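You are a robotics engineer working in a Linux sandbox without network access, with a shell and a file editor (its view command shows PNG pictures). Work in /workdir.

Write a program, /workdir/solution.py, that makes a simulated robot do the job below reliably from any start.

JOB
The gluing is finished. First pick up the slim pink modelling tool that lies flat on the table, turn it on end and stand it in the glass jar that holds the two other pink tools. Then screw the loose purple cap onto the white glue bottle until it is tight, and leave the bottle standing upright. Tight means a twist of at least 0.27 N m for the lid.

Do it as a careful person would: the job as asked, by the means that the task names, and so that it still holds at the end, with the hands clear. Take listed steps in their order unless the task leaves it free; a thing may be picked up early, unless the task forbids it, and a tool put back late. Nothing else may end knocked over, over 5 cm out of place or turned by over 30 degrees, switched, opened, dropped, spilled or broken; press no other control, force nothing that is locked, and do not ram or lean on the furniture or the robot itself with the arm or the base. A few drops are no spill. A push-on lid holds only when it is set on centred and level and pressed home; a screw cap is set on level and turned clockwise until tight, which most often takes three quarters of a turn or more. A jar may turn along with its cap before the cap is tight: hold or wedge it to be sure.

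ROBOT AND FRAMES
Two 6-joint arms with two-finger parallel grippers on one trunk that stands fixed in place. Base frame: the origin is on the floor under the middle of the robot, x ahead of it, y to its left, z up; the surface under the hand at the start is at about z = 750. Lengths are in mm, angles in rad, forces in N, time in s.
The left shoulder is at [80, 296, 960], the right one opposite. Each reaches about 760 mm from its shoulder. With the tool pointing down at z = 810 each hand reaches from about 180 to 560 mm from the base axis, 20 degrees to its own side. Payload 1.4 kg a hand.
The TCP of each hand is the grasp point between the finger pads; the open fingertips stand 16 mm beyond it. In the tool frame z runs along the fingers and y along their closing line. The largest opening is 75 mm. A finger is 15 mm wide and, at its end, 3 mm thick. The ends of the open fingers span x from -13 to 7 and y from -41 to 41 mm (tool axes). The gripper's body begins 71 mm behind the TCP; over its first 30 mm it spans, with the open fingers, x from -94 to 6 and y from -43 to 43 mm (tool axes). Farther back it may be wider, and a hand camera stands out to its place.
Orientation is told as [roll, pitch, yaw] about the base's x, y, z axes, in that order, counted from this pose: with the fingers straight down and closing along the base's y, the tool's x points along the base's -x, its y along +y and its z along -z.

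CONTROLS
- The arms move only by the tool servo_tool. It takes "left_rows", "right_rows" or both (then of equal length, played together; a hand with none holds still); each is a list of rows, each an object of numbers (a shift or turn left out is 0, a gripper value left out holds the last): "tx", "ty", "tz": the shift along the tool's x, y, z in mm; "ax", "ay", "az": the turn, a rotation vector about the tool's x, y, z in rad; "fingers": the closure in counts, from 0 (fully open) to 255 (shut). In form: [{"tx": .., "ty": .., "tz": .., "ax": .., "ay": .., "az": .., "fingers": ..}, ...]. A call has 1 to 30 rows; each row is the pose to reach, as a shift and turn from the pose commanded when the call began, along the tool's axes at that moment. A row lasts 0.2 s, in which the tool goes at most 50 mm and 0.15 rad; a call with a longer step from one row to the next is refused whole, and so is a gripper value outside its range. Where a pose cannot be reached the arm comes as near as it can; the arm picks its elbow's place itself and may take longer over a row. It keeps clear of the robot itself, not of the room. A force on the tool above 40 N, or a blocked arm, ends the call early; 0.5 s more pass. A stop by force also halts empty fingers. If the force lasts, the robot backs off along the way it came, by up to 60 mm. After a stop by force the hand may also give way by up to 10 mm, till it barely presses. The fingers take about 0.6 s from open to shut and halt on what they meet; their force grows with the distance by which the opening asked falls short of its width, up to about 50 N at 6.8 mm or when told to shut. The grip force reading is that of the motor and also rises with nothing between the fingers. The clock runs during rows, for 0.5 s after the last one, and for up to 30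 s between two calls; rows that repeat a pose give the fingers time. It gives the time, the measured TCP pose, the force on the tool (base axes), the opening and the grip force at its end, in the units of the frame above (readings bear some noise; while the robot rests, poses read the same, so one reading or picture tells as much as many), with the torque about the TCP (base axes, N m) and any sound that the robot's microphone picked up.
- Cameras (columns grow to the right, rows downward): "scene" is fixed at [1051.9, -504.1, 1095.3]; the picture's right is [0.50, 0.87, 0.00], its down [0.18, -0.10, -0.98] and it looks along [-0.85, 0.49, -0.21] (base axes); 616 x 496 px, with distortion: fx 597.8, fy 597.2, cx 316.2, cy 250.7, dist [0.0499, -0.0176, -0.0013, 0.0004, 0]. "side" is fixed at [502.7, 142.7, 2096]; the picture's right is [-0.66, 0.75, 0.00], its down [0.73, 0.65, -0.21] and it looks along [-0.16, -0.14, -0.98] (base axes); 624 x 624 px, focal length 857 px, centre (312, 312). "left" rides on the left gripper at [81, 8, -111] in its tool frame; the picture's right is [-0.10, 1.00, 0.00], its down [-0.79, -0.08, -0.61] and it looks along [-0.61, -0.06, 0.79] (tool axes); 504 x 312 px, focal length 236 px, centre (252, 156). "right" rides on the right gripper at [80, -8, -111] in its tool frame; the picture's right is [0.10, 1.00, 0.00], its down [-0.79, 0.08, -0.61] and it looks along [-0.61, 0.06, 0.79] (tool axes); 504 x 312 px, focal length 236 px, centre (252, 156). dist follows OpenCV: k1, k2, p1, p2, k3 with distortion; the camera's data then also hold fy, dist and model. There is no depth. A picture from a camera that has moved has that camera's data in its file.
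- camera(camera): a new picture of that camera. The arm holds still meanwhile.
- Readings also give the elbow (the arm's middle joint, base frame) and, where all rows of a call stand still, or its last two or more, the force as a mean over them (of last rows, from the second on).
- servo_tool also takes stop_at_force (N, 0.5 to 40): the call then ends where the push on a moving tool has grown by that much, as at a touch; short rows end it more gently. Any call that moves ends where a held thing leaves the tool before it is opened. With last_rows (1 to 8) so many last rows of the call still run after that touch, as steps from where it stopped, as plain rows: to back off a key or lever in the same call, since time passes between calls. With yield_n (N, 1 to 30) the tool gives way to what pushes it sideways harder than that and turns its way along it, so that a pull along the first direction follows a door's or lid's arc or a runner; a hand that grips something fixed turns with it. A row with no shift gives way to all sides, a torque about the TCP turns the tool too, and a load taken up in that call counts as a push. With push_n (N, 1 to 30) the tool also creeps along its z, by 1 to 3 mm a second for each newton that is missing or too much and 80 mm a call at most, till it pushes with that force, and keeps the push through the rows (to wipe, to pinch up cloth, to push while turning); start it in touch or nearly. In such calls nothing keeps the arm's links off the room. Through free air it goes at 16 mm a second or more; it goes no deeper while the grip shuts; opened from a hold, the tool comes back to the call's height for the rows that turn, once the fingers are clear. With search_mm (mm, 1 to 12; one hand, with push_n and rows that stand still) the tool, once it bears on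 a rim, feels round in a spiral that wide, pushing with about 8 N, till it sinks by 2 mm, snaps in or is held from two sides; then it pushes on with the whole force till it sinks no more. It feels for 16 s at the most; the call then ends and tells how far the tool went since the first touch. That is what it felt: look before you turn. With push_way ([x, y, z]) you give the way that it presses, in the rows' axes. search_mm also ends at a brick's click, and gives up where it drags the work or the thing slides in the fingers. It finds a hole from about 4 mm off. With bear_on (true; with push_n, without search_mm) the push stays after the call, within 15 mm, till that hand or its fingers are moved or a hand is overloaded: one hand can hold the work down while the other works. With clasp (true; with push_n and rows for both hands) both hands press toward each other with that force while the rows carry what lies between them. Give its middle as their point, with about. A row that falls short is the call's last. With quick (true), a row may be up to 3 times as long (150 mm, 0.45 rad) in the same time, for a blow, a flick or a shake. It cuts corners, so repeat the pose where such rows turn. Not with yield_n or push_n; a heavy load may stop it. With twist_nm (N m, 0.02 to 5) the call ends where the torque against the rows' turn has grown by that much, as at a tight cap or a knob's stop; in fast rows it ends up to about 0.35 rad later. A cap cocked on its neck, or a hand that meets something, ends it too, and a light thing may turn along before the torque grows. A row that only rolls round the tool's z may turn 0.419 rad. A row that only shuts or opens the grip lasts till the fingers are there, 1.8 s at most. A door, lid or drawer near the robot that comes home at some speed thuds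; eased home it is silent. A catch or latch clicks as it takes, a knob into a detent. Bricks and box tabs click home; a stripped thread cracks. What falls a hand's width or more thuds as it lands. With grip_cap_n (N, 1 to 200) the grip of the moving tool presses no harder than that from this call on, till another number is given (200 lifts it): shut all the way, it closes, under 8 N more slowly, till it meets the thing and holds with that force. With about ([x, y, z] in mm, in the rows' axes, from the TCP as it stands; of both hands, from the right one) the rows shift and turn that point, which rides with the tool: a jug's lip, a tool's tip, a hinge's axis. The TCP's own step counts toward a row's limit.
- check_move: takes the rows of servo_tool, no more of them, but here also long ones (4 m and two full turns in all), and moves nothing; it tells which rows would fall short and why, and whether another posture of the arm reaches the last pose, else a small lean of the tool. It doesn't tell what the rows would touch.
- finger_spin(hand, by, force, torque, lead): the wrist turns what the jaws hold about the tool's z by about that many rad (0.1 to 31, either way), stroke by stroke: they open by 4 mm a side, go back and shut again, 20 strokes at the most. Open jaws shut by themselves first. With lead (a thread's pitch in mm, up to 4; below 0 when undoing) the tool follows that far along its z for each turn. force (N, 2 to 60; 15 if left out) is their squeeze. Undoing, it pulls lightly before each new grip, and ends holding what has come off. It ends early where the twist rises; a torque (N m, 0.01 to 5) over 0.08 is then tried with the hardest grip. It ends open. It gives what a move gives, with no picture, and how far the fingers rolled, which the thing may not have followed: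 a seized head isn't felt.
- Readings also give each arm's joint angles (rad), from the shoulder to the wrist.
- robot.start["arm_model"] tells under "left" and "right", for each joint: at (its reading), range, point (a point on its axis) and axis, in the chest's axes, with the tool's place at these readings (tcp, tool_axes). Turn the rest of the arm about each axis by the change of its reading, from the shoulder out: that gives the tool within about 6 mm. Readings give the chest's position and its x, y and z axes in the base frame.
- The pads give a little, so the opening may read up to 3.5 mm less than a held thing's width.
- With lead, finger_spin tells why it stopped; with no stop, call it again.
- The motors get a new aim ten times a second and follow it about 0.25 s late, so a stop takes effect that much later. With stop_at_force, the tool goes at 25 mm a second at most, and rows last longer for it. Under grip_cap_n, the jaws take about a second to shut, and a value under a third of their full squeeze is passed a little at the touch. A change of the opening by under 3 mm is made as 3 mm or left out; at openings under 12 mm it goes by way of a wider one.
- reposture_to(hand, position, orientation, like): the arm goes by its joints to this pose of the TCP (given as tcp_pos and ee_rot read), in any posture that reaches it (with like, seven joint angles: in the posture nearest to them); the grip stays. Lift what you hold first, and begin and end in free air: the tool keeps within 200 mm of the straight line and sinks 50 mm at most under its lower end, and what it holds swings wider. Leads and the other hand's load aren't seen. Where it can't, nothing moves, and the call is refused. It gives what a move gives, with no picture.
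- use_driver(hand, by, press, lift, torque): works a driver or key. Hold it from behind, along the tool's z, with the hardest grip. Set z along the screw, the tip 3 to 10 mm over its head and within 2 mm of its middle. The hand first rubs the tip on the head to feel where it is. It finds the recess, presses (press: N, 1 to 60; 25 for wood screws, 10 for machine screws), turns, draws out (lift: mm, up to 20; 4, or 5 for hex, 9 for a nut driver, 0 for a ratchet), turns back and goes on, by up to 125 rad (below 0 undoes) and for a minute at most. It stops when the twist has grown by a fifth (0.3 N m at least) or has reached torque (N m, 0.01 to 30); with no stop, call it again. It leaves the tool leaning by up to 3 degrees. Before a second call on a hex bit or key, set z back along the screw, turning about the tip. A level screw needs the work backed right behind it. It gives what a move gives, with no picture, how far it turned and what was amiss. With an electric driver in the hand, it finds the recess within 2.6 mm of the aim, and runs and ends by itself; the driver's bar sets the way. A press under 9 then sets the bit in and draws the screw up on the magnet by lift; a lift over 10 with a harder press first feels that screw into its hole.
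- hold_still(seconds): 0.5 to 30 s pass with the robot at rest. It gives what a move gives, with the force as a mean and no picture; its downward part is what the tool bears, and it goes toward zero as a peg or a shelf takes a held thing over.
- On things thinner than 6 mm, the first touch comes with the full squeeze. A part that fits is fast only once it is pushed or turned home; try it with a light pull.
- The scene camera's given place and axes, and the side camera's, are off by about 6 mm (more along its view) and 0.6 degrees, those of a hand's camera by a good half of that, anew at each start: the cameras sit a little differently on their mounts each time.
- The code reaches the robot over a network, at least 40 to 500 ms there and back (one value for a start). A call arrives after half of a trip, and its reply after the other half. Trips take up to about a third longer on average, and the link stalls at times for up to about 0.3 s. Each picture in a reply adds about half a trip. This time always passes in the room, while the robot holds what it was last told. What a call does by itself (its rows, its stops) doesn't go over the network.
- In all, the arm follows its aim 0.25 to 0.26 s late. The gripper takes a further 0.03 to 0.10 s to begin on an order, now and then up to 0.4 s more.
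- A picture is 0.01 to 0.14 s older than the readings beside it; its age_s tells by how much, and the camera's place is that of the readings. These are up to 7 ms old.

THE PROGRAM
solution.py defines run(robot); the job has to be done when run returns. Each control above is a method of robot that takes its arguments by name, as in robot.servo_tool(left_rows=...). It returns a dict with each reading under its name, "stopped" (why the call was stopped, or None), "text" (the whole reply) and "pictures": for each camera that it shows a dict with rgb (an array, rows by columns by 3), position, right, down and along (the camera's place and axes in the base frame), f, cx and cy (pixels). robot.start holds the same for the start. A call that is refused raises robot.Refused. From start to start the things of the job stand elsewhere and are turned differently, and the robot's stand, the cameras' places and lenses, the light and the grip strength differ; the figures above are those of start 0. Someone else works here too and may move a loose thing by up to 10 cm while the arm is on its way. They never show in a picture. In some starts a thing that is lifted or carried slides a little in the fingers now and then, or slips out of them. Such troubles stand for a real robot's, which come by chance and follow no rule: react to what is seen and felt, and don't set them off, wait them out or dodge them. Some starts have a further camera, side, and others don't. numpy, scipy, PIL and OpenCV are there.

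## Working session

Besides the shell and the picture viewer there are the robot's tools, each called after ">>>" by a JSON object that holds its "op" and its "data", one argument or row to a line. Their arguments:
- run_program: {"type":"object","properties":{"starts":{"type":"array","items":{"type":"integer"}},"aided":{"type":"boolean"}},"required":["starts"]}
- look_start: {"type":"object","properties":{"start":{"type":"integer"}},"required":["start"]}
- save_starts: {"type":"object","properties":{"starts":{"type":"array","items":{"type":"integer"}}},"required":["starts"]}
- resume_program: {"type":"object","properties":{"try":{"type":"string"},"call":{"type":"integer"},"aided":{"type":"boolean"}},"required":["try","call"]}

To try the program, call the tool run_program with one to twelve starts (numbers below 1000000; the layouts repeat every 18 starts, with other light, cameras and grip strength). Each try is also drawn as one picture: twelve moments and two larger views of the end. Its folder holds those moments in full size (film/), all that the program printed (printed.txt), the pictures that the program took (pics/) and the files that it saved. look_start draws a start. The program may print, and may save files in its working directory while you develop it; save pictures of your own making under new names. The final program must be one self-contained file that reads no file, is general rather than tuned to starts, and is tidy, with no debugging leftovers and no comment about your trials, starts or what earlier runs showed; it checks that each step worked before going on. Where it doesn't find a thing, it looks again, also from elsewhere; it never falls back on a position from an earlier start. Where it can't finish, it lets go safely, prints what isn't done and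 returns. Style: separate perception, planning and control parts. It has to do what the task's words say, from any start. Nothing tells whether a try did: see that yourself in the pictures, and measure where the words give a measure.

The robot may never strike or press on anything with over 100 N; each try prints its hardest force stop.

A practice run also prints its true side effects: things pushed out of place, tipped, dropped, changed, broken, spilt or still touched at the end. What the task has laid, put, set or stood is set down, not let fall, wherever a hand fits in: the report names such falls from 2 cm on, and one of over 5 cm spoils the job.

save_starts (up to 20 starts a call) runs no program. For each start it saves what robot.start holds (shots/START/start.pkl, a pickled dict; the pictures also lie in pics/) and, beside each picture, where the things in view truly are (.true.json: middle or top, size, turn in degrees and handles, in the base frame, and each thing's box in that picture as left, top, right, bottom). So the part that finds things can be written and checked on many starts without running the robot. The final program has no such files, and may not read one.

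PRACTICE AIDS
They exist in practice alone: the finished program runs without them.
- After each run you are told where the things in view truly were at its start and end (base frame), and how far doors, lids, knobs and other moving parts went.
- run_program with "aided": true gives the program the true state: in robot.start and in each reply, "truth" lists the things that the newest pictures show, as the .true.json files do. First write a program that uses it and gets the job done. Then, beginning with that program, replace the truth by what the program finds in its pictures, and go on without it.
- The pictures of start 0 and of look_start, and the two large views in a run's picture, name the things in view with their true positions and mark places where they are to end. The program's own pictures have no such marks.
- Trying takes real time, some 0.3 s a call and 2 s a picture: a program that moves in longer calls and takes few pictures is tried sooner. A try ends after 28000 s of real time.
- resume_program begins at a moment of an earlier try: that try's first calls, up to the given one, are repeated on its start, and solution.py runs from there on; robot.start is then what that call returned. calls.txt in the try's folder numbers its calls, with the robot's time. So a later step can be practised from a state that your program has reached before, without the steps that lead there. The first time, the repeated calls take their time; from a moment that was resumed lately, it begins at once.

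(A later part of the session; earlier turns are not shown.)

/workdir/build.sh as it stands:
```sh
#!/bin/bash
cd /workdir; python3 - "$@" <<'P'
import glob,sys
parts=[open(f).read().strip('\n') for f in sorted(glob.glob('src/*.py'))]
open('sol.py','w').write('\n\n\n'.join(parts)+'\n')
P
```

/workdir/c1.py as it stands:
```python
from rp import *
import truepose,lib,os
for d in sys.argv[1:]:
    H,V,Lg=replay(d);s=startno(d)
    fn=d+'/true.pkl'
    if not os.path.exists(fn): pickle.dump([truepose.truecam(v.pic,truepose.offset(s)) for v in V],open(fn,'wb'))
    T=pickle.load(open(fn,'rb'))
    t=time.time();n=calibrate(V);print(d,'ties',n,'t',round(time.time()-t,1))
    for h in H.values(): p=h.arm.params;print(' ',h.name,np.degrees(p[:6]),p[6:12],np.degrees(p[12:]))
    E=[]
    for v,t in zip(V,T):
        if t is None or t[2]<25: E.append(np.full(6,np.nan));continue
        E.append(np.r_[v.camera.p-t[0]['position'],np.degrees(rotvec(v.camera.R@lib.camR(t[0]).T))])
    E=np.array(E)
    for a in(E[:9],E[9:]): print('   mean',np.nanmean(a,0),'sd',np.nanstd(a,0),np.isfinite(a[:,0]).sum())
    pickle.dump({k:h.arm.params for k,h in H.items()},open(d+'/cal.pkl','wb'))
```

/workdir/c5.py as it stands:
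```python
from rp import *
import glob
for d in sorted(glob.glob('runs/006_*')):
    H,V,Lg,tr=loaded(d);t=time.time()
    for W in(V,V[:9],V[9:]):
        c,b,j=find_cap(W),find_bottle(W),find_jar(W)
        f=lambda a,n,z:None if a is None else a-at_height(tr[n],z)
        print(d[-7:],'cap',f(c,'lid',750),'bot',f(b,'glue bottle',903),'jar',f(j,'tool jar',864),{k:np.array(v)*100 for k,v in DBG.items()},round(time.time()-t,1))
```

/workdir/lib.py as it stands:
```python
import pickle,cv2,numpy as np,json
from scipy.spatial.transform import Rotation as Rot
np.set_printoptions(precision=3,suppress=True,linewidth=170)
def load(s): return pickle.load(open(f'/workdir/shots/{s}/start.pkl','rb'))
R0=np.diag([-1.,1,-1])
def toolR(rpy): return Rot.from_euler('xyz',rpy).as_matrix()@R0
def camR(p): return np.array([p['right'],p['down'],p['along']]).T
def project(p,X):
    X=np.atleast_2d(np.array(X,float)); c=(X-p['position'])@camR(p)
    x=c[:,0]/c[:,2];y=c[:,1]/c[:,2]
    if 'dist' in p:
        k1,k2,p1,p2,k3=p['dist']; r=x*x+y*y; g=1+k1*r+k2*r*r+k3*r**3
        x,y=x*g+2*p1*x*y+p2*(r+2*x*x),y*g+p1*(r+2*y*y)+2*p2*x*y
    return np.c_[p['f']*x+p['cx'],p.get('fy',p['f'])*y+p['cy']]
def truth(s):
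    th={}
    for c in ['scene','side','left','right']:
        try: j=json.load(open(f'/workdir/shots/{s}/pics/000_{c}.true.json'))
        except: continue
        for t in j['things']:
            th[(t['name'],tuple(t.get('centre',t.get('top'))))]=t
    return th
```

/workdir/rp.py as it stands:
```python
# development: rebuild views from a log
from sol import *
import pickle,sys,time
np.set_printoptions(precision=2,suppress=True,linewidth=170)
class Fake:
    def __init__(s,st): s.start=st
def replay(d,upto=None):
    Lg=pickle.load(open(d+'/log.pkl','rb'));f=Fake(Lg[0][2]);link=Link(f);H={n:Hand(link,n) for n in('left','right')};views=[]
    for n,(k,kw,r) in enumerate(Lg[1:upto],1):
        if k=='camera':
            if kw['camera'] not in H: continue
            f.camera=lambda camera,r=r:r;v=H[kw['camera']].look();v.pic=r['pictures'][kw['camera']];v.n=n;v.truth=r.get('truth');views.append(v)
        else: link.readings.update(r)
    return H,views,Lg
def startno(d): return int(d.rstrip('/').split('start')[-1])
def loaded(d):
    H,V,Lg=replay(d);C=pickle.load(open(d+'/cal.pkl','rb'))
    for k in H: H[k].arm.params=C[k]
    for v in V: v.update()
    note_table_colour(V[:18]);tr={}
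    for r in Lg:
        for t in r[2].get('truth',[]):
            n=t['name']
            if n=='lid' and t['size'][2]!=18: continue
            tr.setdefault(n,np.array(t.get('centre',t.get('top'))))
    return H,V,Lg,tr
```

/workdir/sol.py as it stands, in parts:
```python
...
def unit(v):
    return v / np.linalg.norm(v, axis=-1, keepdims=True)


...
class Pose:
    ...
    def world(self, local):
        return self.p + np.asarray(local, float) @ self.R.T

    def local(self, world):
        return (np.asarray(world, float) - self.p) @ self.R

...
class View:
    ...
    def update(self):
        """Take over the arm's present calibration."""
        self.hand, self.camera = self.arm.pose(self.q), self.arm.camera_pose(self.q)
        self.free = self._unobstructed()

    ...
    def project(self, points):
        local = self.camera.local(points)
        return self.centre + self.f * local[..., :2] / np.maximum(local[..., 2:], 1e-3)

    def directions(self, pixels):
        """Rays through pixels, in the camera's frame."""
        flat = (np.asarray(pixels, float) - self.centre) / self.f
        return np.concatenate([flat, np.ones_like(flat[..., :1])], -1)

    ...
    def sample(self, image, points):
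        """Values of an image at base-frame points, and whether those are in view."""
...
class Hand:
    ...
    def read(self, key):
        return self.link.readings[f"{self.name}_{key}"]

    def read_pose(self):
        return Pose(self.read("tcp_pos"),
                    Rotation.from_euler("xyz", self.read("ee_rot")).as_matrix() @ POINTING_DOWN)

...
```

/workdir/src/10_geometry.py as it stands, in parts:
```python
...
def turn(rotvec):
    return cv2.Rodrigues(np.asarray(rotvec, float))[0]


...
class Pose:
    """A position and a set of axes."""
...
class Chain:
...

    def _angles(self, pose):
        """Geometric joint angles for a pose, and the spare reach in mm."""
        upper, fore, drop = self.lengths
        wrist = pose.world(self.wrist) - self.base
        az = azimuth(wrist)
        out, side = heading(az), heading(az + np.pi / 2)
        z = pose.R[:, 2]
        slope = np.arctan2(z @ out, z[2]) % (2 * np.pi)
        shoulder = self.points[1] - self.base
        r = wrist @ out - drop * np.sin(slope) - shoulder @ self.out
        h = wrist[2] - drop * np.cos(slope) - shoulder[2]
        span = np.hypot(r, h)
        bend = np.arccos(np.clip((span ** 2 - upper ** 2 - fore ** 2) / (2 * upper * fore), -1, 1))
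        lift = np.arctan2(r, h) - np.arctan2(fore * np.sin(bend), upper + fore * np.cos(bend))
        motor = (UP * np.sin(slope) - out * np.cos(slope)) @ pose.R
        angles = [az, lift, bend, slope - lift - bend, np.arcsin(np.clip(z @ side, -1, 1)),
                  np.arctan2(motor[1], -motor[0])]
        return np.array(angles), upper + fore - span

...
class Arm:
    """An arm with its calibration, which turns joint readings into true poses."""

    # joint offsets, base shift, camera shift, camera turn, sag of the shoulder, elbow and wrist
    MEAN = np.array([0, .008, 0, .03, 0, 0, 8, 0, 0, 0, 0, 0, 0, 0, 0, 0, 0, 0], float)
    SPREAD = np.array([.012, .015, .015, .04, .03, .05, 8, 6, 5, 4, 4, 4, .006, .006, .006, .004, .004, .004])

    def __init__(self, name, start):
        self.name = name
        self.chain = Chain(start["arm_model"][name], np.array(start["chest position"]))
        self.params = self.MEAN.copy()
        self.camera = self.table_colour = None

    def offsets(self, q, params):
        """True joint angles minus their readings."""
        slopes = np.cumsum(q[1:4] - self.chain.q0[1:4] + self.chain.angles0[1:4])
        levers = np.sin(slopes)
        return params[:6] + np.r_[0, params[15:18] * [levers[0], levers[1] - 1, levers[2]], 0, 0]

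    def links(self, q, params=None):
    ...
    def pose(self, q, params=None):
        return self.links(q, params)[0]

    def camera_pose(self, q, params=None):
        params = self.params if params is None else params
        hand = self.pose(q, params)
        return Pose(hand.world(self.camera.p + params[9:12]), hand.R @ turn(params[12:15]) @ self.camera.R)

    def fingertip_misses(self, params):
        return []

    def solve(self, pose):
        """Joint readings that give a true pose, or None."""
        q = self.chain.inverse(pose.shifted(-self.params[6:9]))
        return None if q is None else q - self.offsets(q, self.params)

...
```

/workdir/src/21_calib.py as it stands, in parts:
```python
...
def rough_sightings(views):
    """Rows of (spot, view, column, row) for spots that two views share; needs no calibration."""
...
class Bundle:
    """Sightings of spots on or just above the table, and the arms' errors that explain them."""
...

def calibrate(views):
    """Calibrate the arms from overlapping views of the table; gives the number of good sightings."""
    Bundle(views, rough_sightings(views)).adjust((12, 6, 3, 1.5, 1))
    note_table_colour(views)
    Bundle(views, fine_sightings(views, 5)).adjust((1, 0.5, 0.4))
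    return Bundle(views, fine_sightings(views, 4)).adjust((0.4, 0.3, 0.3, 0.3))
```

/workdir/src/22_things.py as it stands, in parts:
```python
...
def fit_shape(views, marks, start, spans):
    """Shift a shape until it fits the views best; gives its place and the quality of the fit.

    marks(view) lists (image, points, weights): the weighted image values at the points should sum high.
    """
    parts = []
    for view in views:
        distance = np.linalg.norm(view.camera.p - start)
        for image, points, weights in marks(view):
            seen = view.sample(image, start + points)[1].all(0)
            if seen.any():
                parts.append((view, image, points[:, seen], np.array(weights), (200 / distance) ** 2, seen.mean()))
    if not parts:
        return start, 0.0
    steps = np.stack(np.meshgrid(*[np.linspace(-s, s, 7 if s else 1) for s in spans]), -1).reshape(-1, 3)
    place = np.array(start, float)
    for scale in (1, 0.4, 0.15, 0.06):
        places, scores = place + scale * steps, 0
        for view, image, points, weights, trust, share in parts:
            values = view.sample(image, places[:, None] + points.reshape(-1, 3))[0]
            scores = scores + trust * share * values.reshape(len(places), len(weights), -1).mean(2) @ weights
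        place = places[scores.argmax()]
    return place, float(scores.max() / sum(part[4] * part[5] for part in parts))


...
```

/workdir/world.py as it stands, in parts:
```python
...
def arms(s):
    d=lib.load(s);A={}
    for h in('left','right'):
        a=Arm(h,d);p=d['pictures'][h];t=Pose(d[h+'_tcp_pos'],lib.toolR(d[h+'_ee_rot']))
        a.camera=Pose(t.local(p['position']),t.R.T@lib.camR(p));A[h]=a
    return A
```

```bash
cd /workdir && python3 - <<'E'
s=open('src/22_things.py').read()
s=s.replace('''            seen = view.sample(image, start + points)[1].all(0)
''','''            seen = view.sample(image, start + points)[1].all(0) if points.size else np.zeros(1, bool)
''')
open('src/22_things.py','w').write(s)
E
./build.sh; python3 c5.py
```

```text
_start0 cap [-11.3   -2.38   0.  ] bot [-10.   -3.    1.5] jar [-10.68  -1.8   -0.27] {'bottle': array([27.59,  6.13]), 'jar': array([15.92,  1.74])} 1.7
_start0 cap [-11.18  -2.3    0.  ] bot [-9.04 -1.36  0.12] jar [-10.32  -2.12  -0.35] {'bottle': array([29.75,  9.95]), 'jar': array([17.75,  2.66])} 2.6
_start0 cap [-11.3   -2.38   0.  ] bot [-9.88 -3.32  0.74] jar [-11.    -1.68   0.1 ] {'bottle': array([12.97,  4.96]), 'jar': array([11.54,  1.08])} 3.6
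_start1 cap [-0.98 -1.    0.  ] bot [ 0.5  -1.68  2.8 ] jar [-0.18 -1.42 -0.77] {'bottle': array([22.06,  5.42]), 'jar': array([13.21,  1.35])} 1.3
_start1 cap [-0.62 -0.5   0.  ] bot [ 1.18 -0.7   1.4 ] jar [ 1.1  -0.7  -1.48] {'bottle': array([24.18,  5.13]), 'jar': array([14.96,  1.95])} 2.0
_start1 cap [-1.38 -1.7   0.  ] bot [ 0.5 -2.   2.5] jar [-0.5  -1.3  -0.67] {'bottle': array([9.18, 4.61]), 'jar': array([8.52, 0.85])} 2.6
start10 cap [-4.2  -4.82  0.  ] bot [-1.44 -4.7  -0.18] jar [-2.58 -4.68 -2.43] {'bottle': array([16.51,  3.44]), 'jar': array([10.7 ,  1.39])} 1.3
start10 cap [-3.88 -5.02  0.  ] bot [-0.82 -4.2  -0.8 ] jar [-2.52 -4.9  -2.32] {'bottle': array([13.22,  3.57]), 'jar': array([9.34, 1.75])} 2.0
start10 cap [-4.38 -4.7   0.  ] bot [-1.26 -4.7  -0.42] jar [-2.58 -4.82 -2.6 ] {'bottle': array([12.12,  2.92]), 'jar': array([10.41,  1.61])} 2.6
start15 cap [ 7.2 -0.3  0. ] bot [ 8.68 -0.82  0.52] jar [ 7.32 -0.1  -0.6 ] {'bottle': array([29.24,  4.4 ]), 'jar': array([14.82,  1.28])} 1.3
start15 cap [ 7.3  -0.32  0.  ] bot [ 9.2  -0.42 -0.16] jar [ 7.32  0.02 -0.33] {'bottle': array([33.14,  5.11]), 'jar': array([15.77,  1.3 ])} 1.9
start15 cap [ 7.12 -0.3   0.  ] bot [ 8.5  -1.    0.88] jar [ 7.3  -0.2  -0.82] {'bottle': array([17.96,  5.45]), 'jar': array([12.54,  1.49])} 2.6
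start24 cap [-4.48 -1.62  0.  ] bot [-3.14 -1.5   0.96] jar [-3.68 -0.62 -0.63] {'bottle': array([19.71,  5.28]), 'jar': array([13.23,  1.13])} 1.3
start24 cap [-4.48 -1.68  0.  ] bot [-3.38 -0.18 -0.12] jar [-3.38 -0.82 -0.58] {'bottle': array([15.07,  4.03]), 'jar': array([11.15,  1.84])} 1.9
start24 cap [-4.4  -1.52  0.  ] bot [-2.7 -1.5  1.2] jar [-3.92 -0.5  -0.43] {'bottle': array([17.73,  5.82]), 'jar': array([11.42,  1.21])} 2.5
_start5 cap [ 3.7  -0.08  0.  ] bot [ 5.62 -0.12  1.32] jar [ 5.3   1.32 -1.57] {'bottle': array([25.52,  4.63]), 'jar': array([14.42,  1.43])} 1.2
_start5 cap [ 3.88 -0.2   0.  ] bot [ 5.8   0.92 -0.12] jar [ 4.82  1.02 -1.12] {'bottle': array([22.99,  6.64]), 'jar': array([13.95,  1.51])} 1.8
_start5 cap [ 3.58 -0.18  0.  ] bot [ 6.  -0.2  1.5] jar [ 5.76  1.32 -2.3 ] {'bottle': array([18.93,  4.36]), 'jar': array([10.69,  0.95])} 2.5
```

```bash
cd /workdir && cat > c6.py <<'E'
from rp import *
import glob
rows=[]
for d in sorted(glob.glob('runs/006_*'))[:3]:
    H,V,Lg,tr=loaded(d);row=[]
    for W in(V[:4],V[9:13]):
        I=np.exp(np.mean([v.logs[...,2] for v in W],0));v=W[0];I=cv2.cvtColor((I*1.5).clip(0,255).astype(np.uint8),cv2.COLOR_GRAY2BGR)
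        for sd in(1,-1):
            P=np.array([[7,37.5,16],[7,40.5,16],[-10,37.5,16],[7,37.5,-20],[7,37.5,0]])*[1,sd,1];u=v.project(v.hand.world(P));c=np.round(u[0]+[0,18]).astype(int)
            J=cv2.resize(I[c[1]-30:c[1]+36,c[0]-32:c[0]+32],None,fx=6,fy=6,interpolation=cv2.INTER_CUBIC)
            for p in u: cv2.circle(J,tuple(((p-c+[32,30]+.5)*6).astype(int)),3,(0,0,255),-1)
            row.append(J)
    rows.append(np.hstack(row));print([ (H[k].arm.camera.p,V[i].f,V[i].gap) for k,i in(('right',0),('left',9))])
cv2.imwrite('v/a.png',np.vstack(rows))
E
python3 c6.py
```

```text
[(array([  80.07,   -8.28, -111.17]), 235.6, 75.1), (array([  81.61,    7.83, -109.51]), 235.6, 75.1)]
[(array([  79.37,   -7.13, -110.83]), 235.6, 75.1), (array([  80.22,    7.3 , -109.25]), 235.6, 75.1)]
[(array([  80.94,   -8.48, -111.19]), 235.6, 74.9), (array([  81.16,    8.34, -109.53]), 235.6, 74.9)]
```

View /workdir/v/a.png

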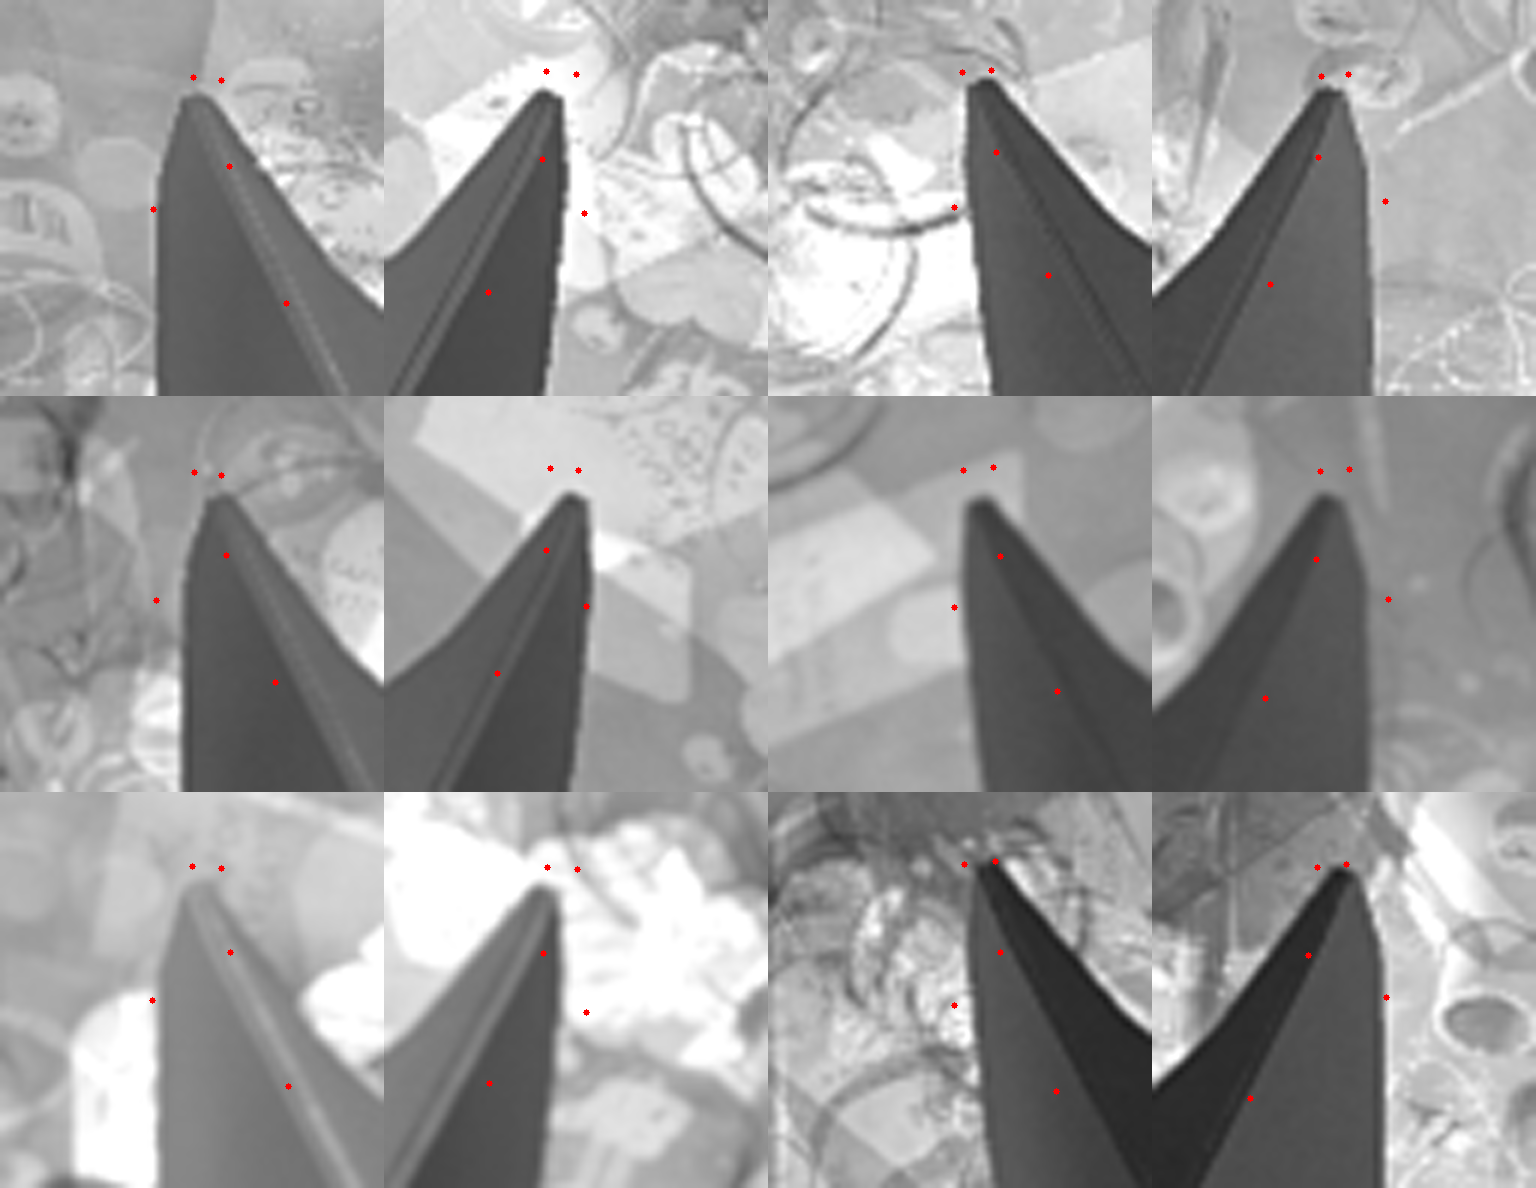

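```bash
cd /workdir && cat > c7.py <<'E'
from rp import *
import lib,glob,world
from scipy.optimize import minimize
# average the start pictures after aligning them per finger
data=[]
for s in range(36):
    d=lib.load(s);A=world.arms(s)
    for h in A:
        data.append((h,A[h].camera,d['pictures'][h],d[h+'_finger_gap']))
def proj(cam,p,P):
    l=cam.local(P);return np.array([p['cx'],p['cy']])-.5+p['f']*l[...,:2]/l[...,2:]
def outline(x):
    return np.array([[x[0],0,-3],[x[1],0,13],[x[2],0,16],[x[2],x[3],16],[7,x[4],-10]])
def score(I,U,sd,sh):
    pts=np.vstack([np.linspace(a,b,n,endpoint=False)+(b-a)/n/2 for a,b,n in zip(U,U[1:],(8,6,4,14))])
    nr=np.vstack([np.tile(unit(np.array([(b-a)[1],-(b-a)[0]]))*sd,(n,1)) for a,b,n in zip(U,U[1:],(8,6,4,14))])
    f=lambda d:cv2.remap(I,(sh[:,None]+pts+d*nr).astype(np.float32),None,cv2.INTER_LINEAR)
    return np.tanh((f(1.)-f(-1.))*2).mean(1)
def fit(I,U,sd):
    c=np.zeros(2)
    for sp in(14,1.5):
        g=c+np.stack(np.meshgrid(*[np.linspace(-sp,sp,29)]*2),-1).reshape(-1,2);sc=score(I,U,sd,g);c=g[sc.argmax()]
    return c,sc.max()
Is=[np.log(p['rgb'].astype(np.float32)+8).mean(2) for h,cam,p,g in data]
x=np.array([-24,-8,4,2.5,8.5])
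U=lambda x,k,sd:proj(data[k][1],data[k][2],(outline(x)+[0,data[k][3]/2,0])*[1,sd,1])
for it in range(4):
    F={(k,sd):fit(Is[k],U(x,k,sd),sd) for k in range(72) for sd in(1,-1)}
    good=[k for k in range(72) if min(F[k,1][1],F[k,-1][1])>.55]
    sh=np.array([[F[k,sd][0] for sd in(1,-1)] for k in good]);print(len(good),'mean',sh.mean(0).ravel(),'sd',sh.std(0).ravel(),'sepsd',(sh[:,0]-sh[:,1]).std(0),np.mean([F[k,1][1] for k in good]))
    m=sh.mean((0,1))[1];sep=(sh[:,0,0]-sh[:,1,0]).mean()/2
    r=minimize(lambda x:-np.mean([score(Is[k],U(x,k,sd),sd,(F[k,sd][0]-[0,m])[None])[0] for k in good[::2] for sd in(1,-1)]),x,method='Powell',options=dict(maxfev=150));x=r.x;print(x,r.fun,sep)
E
python3 c7.py
```

```text
60 mean [ 1.204 -0.52   0.214 -0.353] sd [3.525 4.177 3.972 4.469] sepsd [2.797 1.273] 0.69134986
[-21.697  -8.273   4.937   2.492   5.976] -0.8792118 0.49494047619047615
72 mean [0.969 0.348 0.125 0.395] sd [3.766 4.199 4.04  4.315] sepsd [2.932 0.806] 0.89629185
[-21.699  -8.639   4.708   2.611   5.709] -0.86457473 0.4221230158730158
72 mean [ 1.017 -0.007  0.062  0.056] sd [3.753 4.222 4.045 4.31 ] sepsd [2.93  0.805] 0.89752555
[-21.687  -8.642   4.716   2.712   5.584] -0.8672536 0.47718253968253976
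72 mean [ 1.029 -0.031  0.061  0.027] sd [3.762 4.209 4.041 4.313] sepsd [2.935 0.831] 0.8979347
[-21.687  -8.642   4.717   2.837   5.532] -0.86771953 0.4841269841269841
```

```bash
cd /workdir && python3 - <<'E'
s=open('src/10_geometry.py').read()
s=s.replace('''    def fingertip_misses(self, params):
        return []
''','''    def fingertip_misses(self, params):
        """How far the camera sees its own fingertips from where it should, in standard errors."""
        mount = self.mount(params)
        local = np.array([mount.local(point) for point, _ in self.fingertips]).reshape(-1, 3)
        seen = np.array([ray[:2] for _, ray in self.fingertips]).reshape(-1, 2)
        return ((local[:, :2] / local[:, 2:] - seen) / 0.0012).ravel()
''')
s=s.replace('''    def camera_pose(self, q, params=None):
        params = self.params if params is None else params
        hand = self.pose(q, params)
        return Pose(hand.world(self.camera.p + params[9:12]), hand.R @ turn(params[12:15]) @ self.camera.R)
''','''    def mount(self, params):
        """The camera's pose in the hand's frame."""
        return Pose(self.camera.p + params[9:12], turn(params[12:15]) @ self.camera.R)

    def camera_pose(self, q, params=None):
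        params = self.params if params is None else params
        hand, mount = self.pose(q, params), self.mount(params)
        return Pose(hand.world(mount.p), hand.R @ mount.R)
''')
s=s.replace('''        self.camera = self.table_colour = None
''','''        self.camera = self.table_colour = None
        self.fingertips = []
''')
open('src/10_geometry.py','w').write(s)
s=open('src/21_calib.py').read()
s=s.replace('''def calibrate(views):''','''def note_fingertips(views):
    """Find the tips of the open fingers in the views of one hand."""
    outline = np.array([[-21.7, 0.3, -3], [-8.6, 0.3, 13], [4.7, 0.3, 16], [4.7, 3.1, 16], [7, 5.8, -10]])
    view, light = views[0], np.mean([view.logs[..., 2] for view in views], 0)
    for side in (1, -1):
        points = (outline + [0, np.mean([v.gap for v in views]) / 2, 0]) * [1, side, 1]
        corners = view.project(view.hand.world(points))
        edges = list(zip(corners, corners[1:], (8, 6, 4, 14)))
        pixels = np.vstack([np.linspace(a, b, 2 * n + 1)[1::2] for a, b, n in edges])
        normals = np.vstack([[side * unit(b - a)[::-1] * [1, -1]] * n for a, b, n in edges])
        shift = np.zeros(2)
        for span in (16, 1.5):
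            shifts = shift + np.stack(np.meshgrid(*[np.linspace(-span, span, 33)] * 2), -1).reshape(-1, 1, 2)
            inside, outside = (cv2.remap(light, (shifts + pixels + d * normals).astype(np.float32), None,
                                         cv2.INTER_LINEAR) for d in (-1, 1))
            scores = np.tanh(2 * (outside - inside)).mean(1)
            shift = shifts[scores.argmax(), 0]
        if scores.max() > 0.4:
            view.arm.fingertips.append((points[1], view.directions(corners[1] + shift)))


def calibrate(views):''')
s=s.replace('''    Bundle(views, rough_sightings(views))''','''    for arm in {view.arm for view in views if not view.arm.fingertips}:
        note_fingertips([view for view in views if view.arm is arm and view.gap > 73])
    Bundle(views, rough_sightings(views))''')
open('src/21_calib.py','w').write(s)
E
./build.sh; python3 c1.py runs/006_start*; python3 c5.py | awk 'NR%3==1'
```

```text
runs/006_start0 ties 1445 t 7.9
  left [ 0.263 -0.454 -0.384  2.626 -0.024  1.736] [ 1.419 -0.942 -6.919 -0.696 -0.594 -7.152] [-0.327  0.3    0.182  0.493  0.058  0.253]
  right [-0.257 -1.189  0.301  5.817  0.046  2.359] [14.581  0.942 -8.003 -1.298  0.801  1.232] [0.159 0.137 0.595 0.655 0.244 0.507]
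   mean [-9.73   0.572  2.143 -0.215  0.536 -0.277] sd [2.127 2.883 0.973 0.348 0.246 0.113] 7
   mean [-8.906 -1.723  0.951  0.016  0.535 -0.142] sd [1.351 1.563 2.477 0.269 0.148 0.155] 9
runs/006_start1 ties 1407 t 7.3
  left [ 0.23   0.36  -0.337  0.395  0.251  0.85 ] [ 3.253 -1.051  2.246  0.877 -0.283  1.507] [-0.299 -0.379 -0.28   0.22   0.19   0.317]
  right [-0.151  0.6   -0.969  3.645 -0.057 -2.565] [12.747  1.051 -2.606  2.052 -3.198 -4.459] [-0.04  -0.551  0.024  0.258  0.154  0.628]
   mean [ 3.042 -2.429  1.972  0.231  0.595 -0.165] sd [2.006 3.177 1.816 0.468 0.221 0.206] 8
   mean [ 4.159 -3.701  4.236  0.433  0.796 -0.12 ] sd [1.754 2.072 4.659 0.354 0.302 0.2  ] 9
runs/006_start10 ties 1528 t 6.7
  left [-0.166 -0.201 -0.567  3.291 -2.505  2.348] [11.128  0.277 -6.956 -3.453 -0.246  0.338] [0.032 0.081 0.026 0.632 0.247 0.374]
  right [ 0.079 -0.977  0.602  1.633  0.442  2.144] [ 4.872 -0.277 -3.547 -5.701  1.08   0.695] [-0.178 -0.068  0.548  0.882  0.501  0.656]
   mean [-2.635 -1.529  0.622 -0.194  0.881 -0.434] sd [2.967 3.52  2.318 0.466 0.314 0.151] 9
   mean [ 0.674 -3.447  0.522 -0.129  1.119 -0.357] sd [1.752 2.176 3.273 0.328 0.234 0.131] 9
runs/006_start15 ties 1286 t 6.6
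  left [ 0.32  -1.206  0.986 -2.003  0.619  2.723] [ 4.96  -3.284 -0.463  0.746 -1.282  0.934] [-0.303  0.026 -0.64   0.882  0.266  0.365]
  right [ 0.085 -1.011  0.843 -0.108  1.273  3.352] [11.04   3.284 -2.99   0.55  -1.383 -3.059] [-0.18   0.26   0.455  0.684  0.36   0.575]
   mean [ 6.508 -1.355 -1.835  0.341  0.149 -0.199] sd [2.914 1.897 2.487 0.219 0.396 0.136] 9
   mean [ 7.657 -2.296  0.09   0.283  0.27  -0.135] sd [0.934 2.829 1.262 0.267 0.156 0.108] 8
runs/006_start24 ties 1351 t 6.9
  left [ 0.235 -0.474  0.07   1.999  0.069  4.356] [ 7.571  1.322 -2.6    1.987 -2.967  1.961] [-0.072  0.13   0.172  0.522  0.332  0.287]
  right [ 0.197  0.223  0.016  2.217  0.196 -0.92 ] [ 8.429 -1.322  3.9    1.616 -2.956  2.391] [ 0.249  0.193 -0.093  0.29   0.247  0.814]
   mean [-1.596  1.372  3.711 -0.446  0.443  0.078] sd [1.745 4.134 1.278 0.524 0.173 0.177] 9
   mean [ 0.546 -0.584  3.6   -0.045  0.714  0.022] sd [1.777 2.102 2.272 0.268 0.118 0.189] 9
runs/006_start5 ties 1267 t 6.9
  left [-0.186 -0.537  0.689  0.022 -1.475 -2.998] [11.102 -1.717  2.087 -0.81   0.42  -1.581] [-0.03   0.083  0.056  0.698  0.305  0.507]
  right [ 0.061 -0.196  0.46  -1.242 -0.428  0.913] [ 4.898  1.717  3.361 -3.408 -2.381  0.804] [ 0.132 -0.202  0.294  0.659  0.275  0.467]
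   mean [7.106 0.203 2.049 0.063 0.859 0.015] sd [2.159 3.497 2.476 0.467 0.358 0.107] 9
   mean [ 9.063  1.05   3.233 -0.127  1.16   0.109] sd [2.011 2.326 4.315 0.33  0.314 0.133] 9
_start0 cap [-12.2  -2.5   0. ] bot [-11.2   -3.5    1.38] jar [-12.    -1.62  -0.42] {'bottle': array([27.58,  6.12]), 'jar': array([16.33,  1.55])} 1.4
_start1 cap [ 0.   -0.88  0.  ] bot [ 1.5  -1.42  2.42] jar [ 1.38 -1.18 -0.83] {'bottle': array([23.26,  5.51]), 'jar': array([13.69,  1.34])} 1.3
start10 cap [-7.  -5.5  0. ] bot [-4.62 -6.12 -0.48] jar [-6.3  -5.38 -3.08] {'bottle': array([16.09,  3.52]), 'jar': array([10.41,  1.12])} 1.4
start15 cap [ 6.02 -0.18  0.  ] bot [ 7.2  -0.88  0.38] jar [ 5.68 -0.1  -0.67] {'bottle': array([29.9 ,  4.48]), 'jar': array([14.98,  1.16])} 1.3
start24 cap [-3.5  -1.18  0.  ] bot [-3.   -1.26  1.44] jar [-2.62 -0.2  -0.32] {'bottle': array([20.58,  5.28]), 'jar': array([13.13,  1.16])} 1.4
_start5 cap [ 2.38 -0.2   0.  ] bot [ 4.3  -0.32  1.08] jar [ 3.7  1.2 -1.9] {'bottle': array([26.54,  4.55]), 'jar': array([13.85,  1.04])} 1.3
```

```bash
cd /workdir && python3 - <<'E'
s=open('src/10_geometry.py').read()
s=s.replace('''        levers = np.sin(slopes)
        return params[:6] + np.r_[0, params[15:18] * [levers[0], levers[1] - 1, levers[2]], 0, 0]
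''','''        loads = np.array([[1, 0.63, 0.2], [0, 1, 0.33], [0, 0, 1]]) @ np.sin(slopes)
        return params[:6] + np.r_[0, params[15:18] * loads, 0, 0]
''')
s=s.replace("MEAN = np.array([0, .008, 0, .03, 0, 0, 8, 0, 0, 0, 0, 0, 0, 0, 0, 0, 0, 0], float)","MEAN = np.array([0, 0, 0, .015, 0, 0, 8, 0, 0, 0, 0, 0, 0, 0, 0, .008, .005, .005], float)")
s=s.replace(".006, .006, .006, .004, .004, .004])",".006, .006, .006, .012, .012, .012])")
open('src/10_geometry.py','w').write(s)
E
./build.sh; python3 c1.py runs/006_start*; python3 c5.py | awk 'NR%3==1'
```

```text
runs/006_start0 ties 1450 t 7.4
  left [ 0.229 -1.229 -0.573  2.923 -0.048  1.758] [ 1.492 -1.901 -9.094 -1.126 -0.625 -6.639] [-0.343  0.308  0.222  0.676  0.104  0.271]
  right [-0.279 -2.181 -0.801  6.342  0.056  2.396] [ 14.508   1.901 -10.564  -1.992   0.879   1.911] [0.196 0.185 0.536 0.93  0.783 0.324]
   mean [-10.507   0.947   1.387  -0.242   0.517  -0.279] sd [2.712 3.351 1.086 0.36  0.295 0.113] 7
   mean [-9.478 -2.052  0.061  0.009  0.528 -0.132] sd [1.037 1.563 2.551 0.273 0.121 0.152] 9
runs/006_start1 ties 1365 t 6.9
  left [ 0.212 -0.239 -1.435  0.924  0.258  0.853] [ 3.077 -2.099 -0.994  0.556 -0.332  2.094] [-0.324 -0.414 -0.239  0.446  0.744  0.183]
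  right [-0.177 -0.238 -1.42   3.948 -0.084 -2.546] [12.923  2.099 -5.536  1.694 -3.177 -3.887] [-0.03  -0.569 -0.016  0.513  0.465  0.559]
   mean [ 2.07  -2.24   0.566  0.265  0.55  -0.164] sd [1.981 3.304 1.794 0.453 0.232 0.207] 8
   mean [ 3.269 -4.149  2.877  0.454  0.747 -0.128] sd [1.542 2.034 4.671 0.37  0.284 0.21 ] 9
runs/006_start10 ties 1529 t 6.7
  left [-0.232 -1.321 -1.59   3.817 -2.539  2.439] [ 11.357  -0.552 -11.393  -3.788  -0.261   0.869] [-0.002  0.061  0.146  0.885  0.818  0.112]
  right [ 0.032 -1.851 -1.56   2.461  0.392  2.137] [ 4.643  0.552 -7.714 -6.012  1.131  1.226] [-0.142 -0.091  0.461  1.052  1.403  0.198]
   mean [-3.229 -1.22  -0.935 -0.177  0.827 -0.383] sd [3.206 3.661 2.53  0.461 0.346 0.153] 9
   mean [-0.36  -3.193 -1.481 -0.192  1.01  -0.325] sd [1.606 2.348 3.29  0.319 0.221 0.13 ] 9
runs/006_start15 ties 1347 t 6.6
  left [ 0.261 -2.392  0.266 -1.528  0.584  2.715] [ 5.2   -4.049 -3.459  0.288 -1.335  1.316] [-0.328  0.067 -0.603  1.111  0.557  0.112]
  right [ 0.044 -1.818 -0.509  0.498  1.244  3.378] [10.8    4.049 -6.328  0.211 -1.359 -2.561] [-0.152  0.253  0.363  0.862  0.844  0.328]
   mean [ 5.826 -1.136 -2.99   0.355  0.093 -0.174] sd [3.073 2.044 2.498 0.211 0.417 0.135] 9
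   mean [ 7.034 -2.074 -0.804  0.265  0.244 -0.13 ] sd [0.968 3.231 1.451 0.276 0.178 0.1  ] 8
runs/006_start24 ties 1356 t 6.8
  left [ 0.169 -1.695 -1.454  2.694  0.018  4.32 ] [ 7.738 -0.039 -7.688  1.456 -2.993  2.64 ] [-0.09   0.123  0.209  0.862  1.216 -0.052]
  right [ 0.132 -0.525 -0.797  2.702  0.186 -0.957] [ 8.262  0.039  0.33   1.28  -2.904  2.956] [ 0.26   0.166 -0.099  0.535  0.567  0.724]
   mean [-2.569  1.734  2.104 -0.44   0.397  0.053] sd [1.665 4.269 1.415 0.539 0.174 0.177] 9
   mean [-0.72  -0.511  1.556 -0.114  0.61   0.005] sd [1.568 2.194 2.357 0.262 0.154 0.19 ] 9
runs/006_start5 ties 1256 t 7.0
  left [-0.218 -1.533 -0.641  0.684 -1.487 -2.971] [11.073 -2.564 -2.157 -1.148  0.397 -1.064] [-0.048  0.064  0.114  0.919  0.905  0.186]
  right [ 0.029 -1.233 -1.091 -0.559 -0.461  0.971] [ 4.927  2.564 -0.969 -3.808 -2.303  1.431] [ 0.185 -0.219  0.165  0.934  1.098  0.155]
   mean [6.175 0.338 0.336 0.076 0.775 0.05 ] sd [2.027 3.609 2.402 0.454 0.337 0.11 ] 9
   mean [ 8.079  0.967  1.562 -0.161  1.079  0.112] sd [2.263 2.371 4.336 0.327 0.333 0.134] 9
_start0 cap [-12.88  -2.82   0.  ] bot [-12.18  -4.12   1.26] jar [-13.18  -1.8   -0.52] {'bottle': array([26.13,  6.02]), 'jar': array([15.75,  1.88])} 1.6
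_start1 cap [-0.8 -1.3  0. ] bot [ 0.7 -2.   2. ] jar [ 0.12 -1.42 -1.1 ] {'bottle': array([22.8 ,  5.34]), 'jar': array([13.24,  1.38])} 1.2
start10 cap [-8.   -5.68  0.  ] bot [-5.82 -6.3  -1.18] jar [-7.6  -5.08 -3.67] {'bottle': array([15.99,  3.48]), 'jar': array([10.01,  1.39])} 1.3
start15 cap [ 5.38 -0.12  0.  ] bot [ 6.7  -0.82 -0.22] jar [ 4.92  0.42 -1.1 ] {'bottle': array([29.01,  4.36]), 'jar': array([14.81,  1.8 ])} 1.2
start24 cap [-4.48 -1.68  0.  ] bot [-3.7  -1.4   0.68] jar [-4.1  -0.38 -0.85] {'bottle': array([20.83,  5.12]), 'jar': array([13.01,  1.17])} 1.2
_start5 cap [ 1.38 -0.5   0.  ] bot [ 3.08 -0.92  0.42] jar [ 2.38  1.2  -2.5 ] {'bottle': array([26.65,  4.27]), 'jar': array([13.75,  1.24])} 1.3
```

```bash
cd /workdir && python3 - <<'E'
s=open('src/10_geometry.py').read()
s=s.replace("MEAN = np.array([0, 0, 0, .015, 0, 0, 8, 0, 0, 0, 0, 0, 0, 0, 0, .008, .005, .005], float)","MEAN = np.array([0, -.02, -.016, .03, 0, 0, 8, 0, -3, 0, 0, 0, 0, 0, 0, .013, .013, .004], float)")
s=s.replace(".006, .006, .006, .012, .012, .012])",".006, .006, .006, .005, .005, .005])")
s=s.replace('''        slopes = np.cumsum(q[1:4] - self.chain.q0[1:4] + self.chain.angles0[1:4])
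        loads = np.array([[1, 0.63, 0.2], [0, 1, 0.33], [0, 0, 1]]) @ np.sin(slopes)
        return params[:6] + np.r_[0, params[15:18] * loads, 0, 0]
''','''        return params[:6] + np.r_[0, params[15:18], 0, 0] * self.chain.loads(q)
''')
s=s.replace('''    def _angles(self, pose):''','''    def loads(self, q):
        """A measure of the weight that each joint bears."""
        slopes = np.cumsum(q[1:4] - self.q0[1:4] + self.angles0[1:4])
        return np.r_[0, np.array([[1, 0.63, 0.2], [0, 1, 0.33], [0, 0, 1]]) @ np.sin(slopes), 0, 0]

    def _angles(self, pose):''')
open('src/10_geometry.py','w').write(s)
s=open('rp.py').read()
s=s.replace('''        else: link.readings.update(r)
''','''        else:
            link.readings.update(r)
            for nm,h in H.items():
                rows=kw.get(nm+'_rows')
                if k=='servo_tool' and not rows: continue
                if k!='servo_tool' and kw.get('hand')!=nm: continue
                q0=getattr(h,'qlast',None)
                if k!='servo_tool' or r['stopped'] or 'out of reach' in r['text'] or 'push_n' in kw: h.command=h.read_pose()
                else:
                    w=rows[-1];h.command=Pose(h.command.world([w.get(a,0) for a in('tx','ty','tz')]),h.command.R@turn([w.get(a,0) for a in('ax','ay','az')]))
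                if q0 is not None: h.track=getattr(h,'track',[])+[(h.q,h.aim,q0)]
                h.qlast=h.q
''')
open('rp.py','w').write(s)
E
./build.sh; cat > c8.py <<'E'
from rp import *
import glob
np.set_printoptions(precision=1)
for d in sorted(glob.glob('runs/006_*')):
    H,V,Lg=replay(d)
    for h in H.values():
        q,a,q0=map(np.array,zip(*h.track));e=(q-a)*1e3;s=np.sign(q-q0);ld=np.array([h.arm.chain.loads(x) for x in q]);o=''
        for j in range(6):
            m=abs(q-q0)[:,j]>.03;A=np.c_[s[m,j],np.ones(m.sum()),ld[m,j]-ld[m,j].mean()];c=np.linalg.lstsq(A,e[m,j],rcond=None)[0];o+=f' {c}~{(e[m,j]-A@c).std():.1f}'
        print(d[-7:],h.name[0],o)
print(np.c_[e,s*9,ld[:,1:4]])
E
python3 c8.py
```

```text
_start0 l  [-2.6  0.3  0. ]~1.1 [-5.7  3.9  5.2]~4.4 [-0.5 -2.9 33.5]~9.6 [ 0.3  3.1 -0.9]~5.0 [-5.4  1.9  0. ]~0.7 [-4.3  0.4  0. ]~2.6
_start0 r  [-2.7 -1.2  0. ]~3.2 [-11.   -1.   -2.6]~6.5 [ -5.8   1.2 -43. ]~9.5 [-10.3  -1.4  -5.2]~5.9 [-4.1  1.1  0. ]~0.5 [-2.  -1.2  0. ]~4.4
_start1 l  [-2.3 -0.6  0. ]~2.0 [-9.3  0.5 12. ]~7.3 [-4.7  0.4 53.1]~10.2 [-10.1  -1.8 -23.3]~4.8 [-5.3  0.9  0. ]~0.9 [-4.7 -1.2  0. ]~2.9
_start1 r  [-3.4 -0.9  0. ]~2.9 [ -9.8  -0.3 -12.3]~3.2 [ -5.8   4.2 -53.8]~6.9 [-5.7 -1.6  1.6]~2.4 [-0.8 -2.6  0. ]~0.2 [-4.9  2.5  0. ]~2.5
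start10 l  [-5.   1.5  0. ]~1.6 [-7.9 -0.7 -7.9]~4.9 [ -4.4   2.  -39.1]~8.0 [-5.5 -0.  11.1]~3.8 [-2. -2.  0.]~0.9 [-5.7  0.2  0. ]~2.6
start10 r  [-2.7 -1.8  0. ]~2.1 [-10.1  -0.2   3.1]~3.7 [-6.6  3.  -2. ]~4.9 [-7.  -0.8 -5.6]~4.3 [-3.  -0.3  0. ]~0.4 [-5.8 -0.9  0. ]~1.6
start15 l  [-2.9 -0.5  0. ]~1.6 [-10.4  -1.    8.2]~1.7 [ -5.    4.1 -24. ]~4.2 [-2.6 -2.4 15.8]~3.3 [-1.9 -1.1  0. ]~0.4 [-6.4 -0.6  0. ]~1.6
start15 r  [-1.8 -1.4  0. ]~0.8 [-11.6   0.3  10.9]~1.9 [-6.6 -3.  10.7]~3.0 [-4.   2.2  1.1]~1.5 [-3.7 -0.7  0. ]~0.8 [-6.1  0.   0. ]~1.6
start24 l  [-6.6  1.6  0. ]~1.4 [-12.1   4.3  14.2]~3.5 [-4.1 -4.5 -3.6]~4.2 [-2.6  4.1 11.7]~3.1 [-0.2 -0.2  0. ]~3.7 [-7.   2.2  0. ]~2.3
start24 r  [-2.4 -2.9  0. ]~3.1 [-10.1   2.2  -1.9]~4.6 [-8.6  3.3 35.4]~9.3 [-5.5 -1.6  2. ]~5.8 [-1.8 -1.8  0. ]~2.2 [-6.7 -2.1  0. ]~2.9
_start5 l  [-1.1 -0.5  0. ]~3.6 [-13.8  -0.8  24.6]~2.5 [-6.1  3.3 22.6]~8.9 [-2.7  0.2  2.6]~2.6 [-3.1  0.3  0. ]~0.8 [-2.8  0.7  0. ]~1.7
_start5 r  [-3.5  1.4  0. ]~2.3 [-13.7  -1.5  10.2]~4.0 [-11.8   6.3 -38.5]~6.9 [-6.5 -2.3 16.3]~4.8 [-3.6  0.9  0. ]~3.0 [-5.2  0.7  0. ]~4.0
[[ -2.  -15.6  26.8  -2.6  -3.8  -8.6   9.    9.   -9.   -9.   -9.    9.    0.8   1.1   0.2]
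 [ -5.  -12.8  13.    1.6  -6.4   1.7   9.    9.   -9.   -9.    9.   -9.    1.    1.1   0.3]
 [ -2.8  -7.5   4.8   2.9  -6.3  -6.3   9.    9.   -9.    9.    9.    9.    1.2   1.1   0.4]
 [  0.6  16.8  -9.8  -3.5   4.4 -11.5  -9.   -9.    9.    9.   -9.    9.    1.    1.1   0.2]
 [ -5.1   5.3  -0.6   3.2  -1.7  -6.8   9.   -9.    9.   -9.   -9.    9.    0.7   1.2   0.6]
 [  2.7 -20.3  30.6 -15.    7.5   2.1   9.    9.   -9.    9.   -9.    9.    1.2   1.1   0.3]
 [ -0.7  11.6  -6.   10.5   6.8  -3.4   9.   -9.    9.   -9.   -9.    9.    1.2   1.1   0.4]
 [ -1.4  12.5  -4.8   1.    2.6  -3.9   9.   -9.    9.    9.    9.    9.    1.    1.1   0.3]
 [  3.4  12.1 -11.5  12.4   4.5  -1.6  -9.   -9.    9.   -9.   -9.    9.    1.1   1.2   0.7]
 [  6.5   9.8  -3.4 -12.3   1.1  10.   -9.   -9.    9.    9.    9.   -9.    0.5   1.    0.4]]
```

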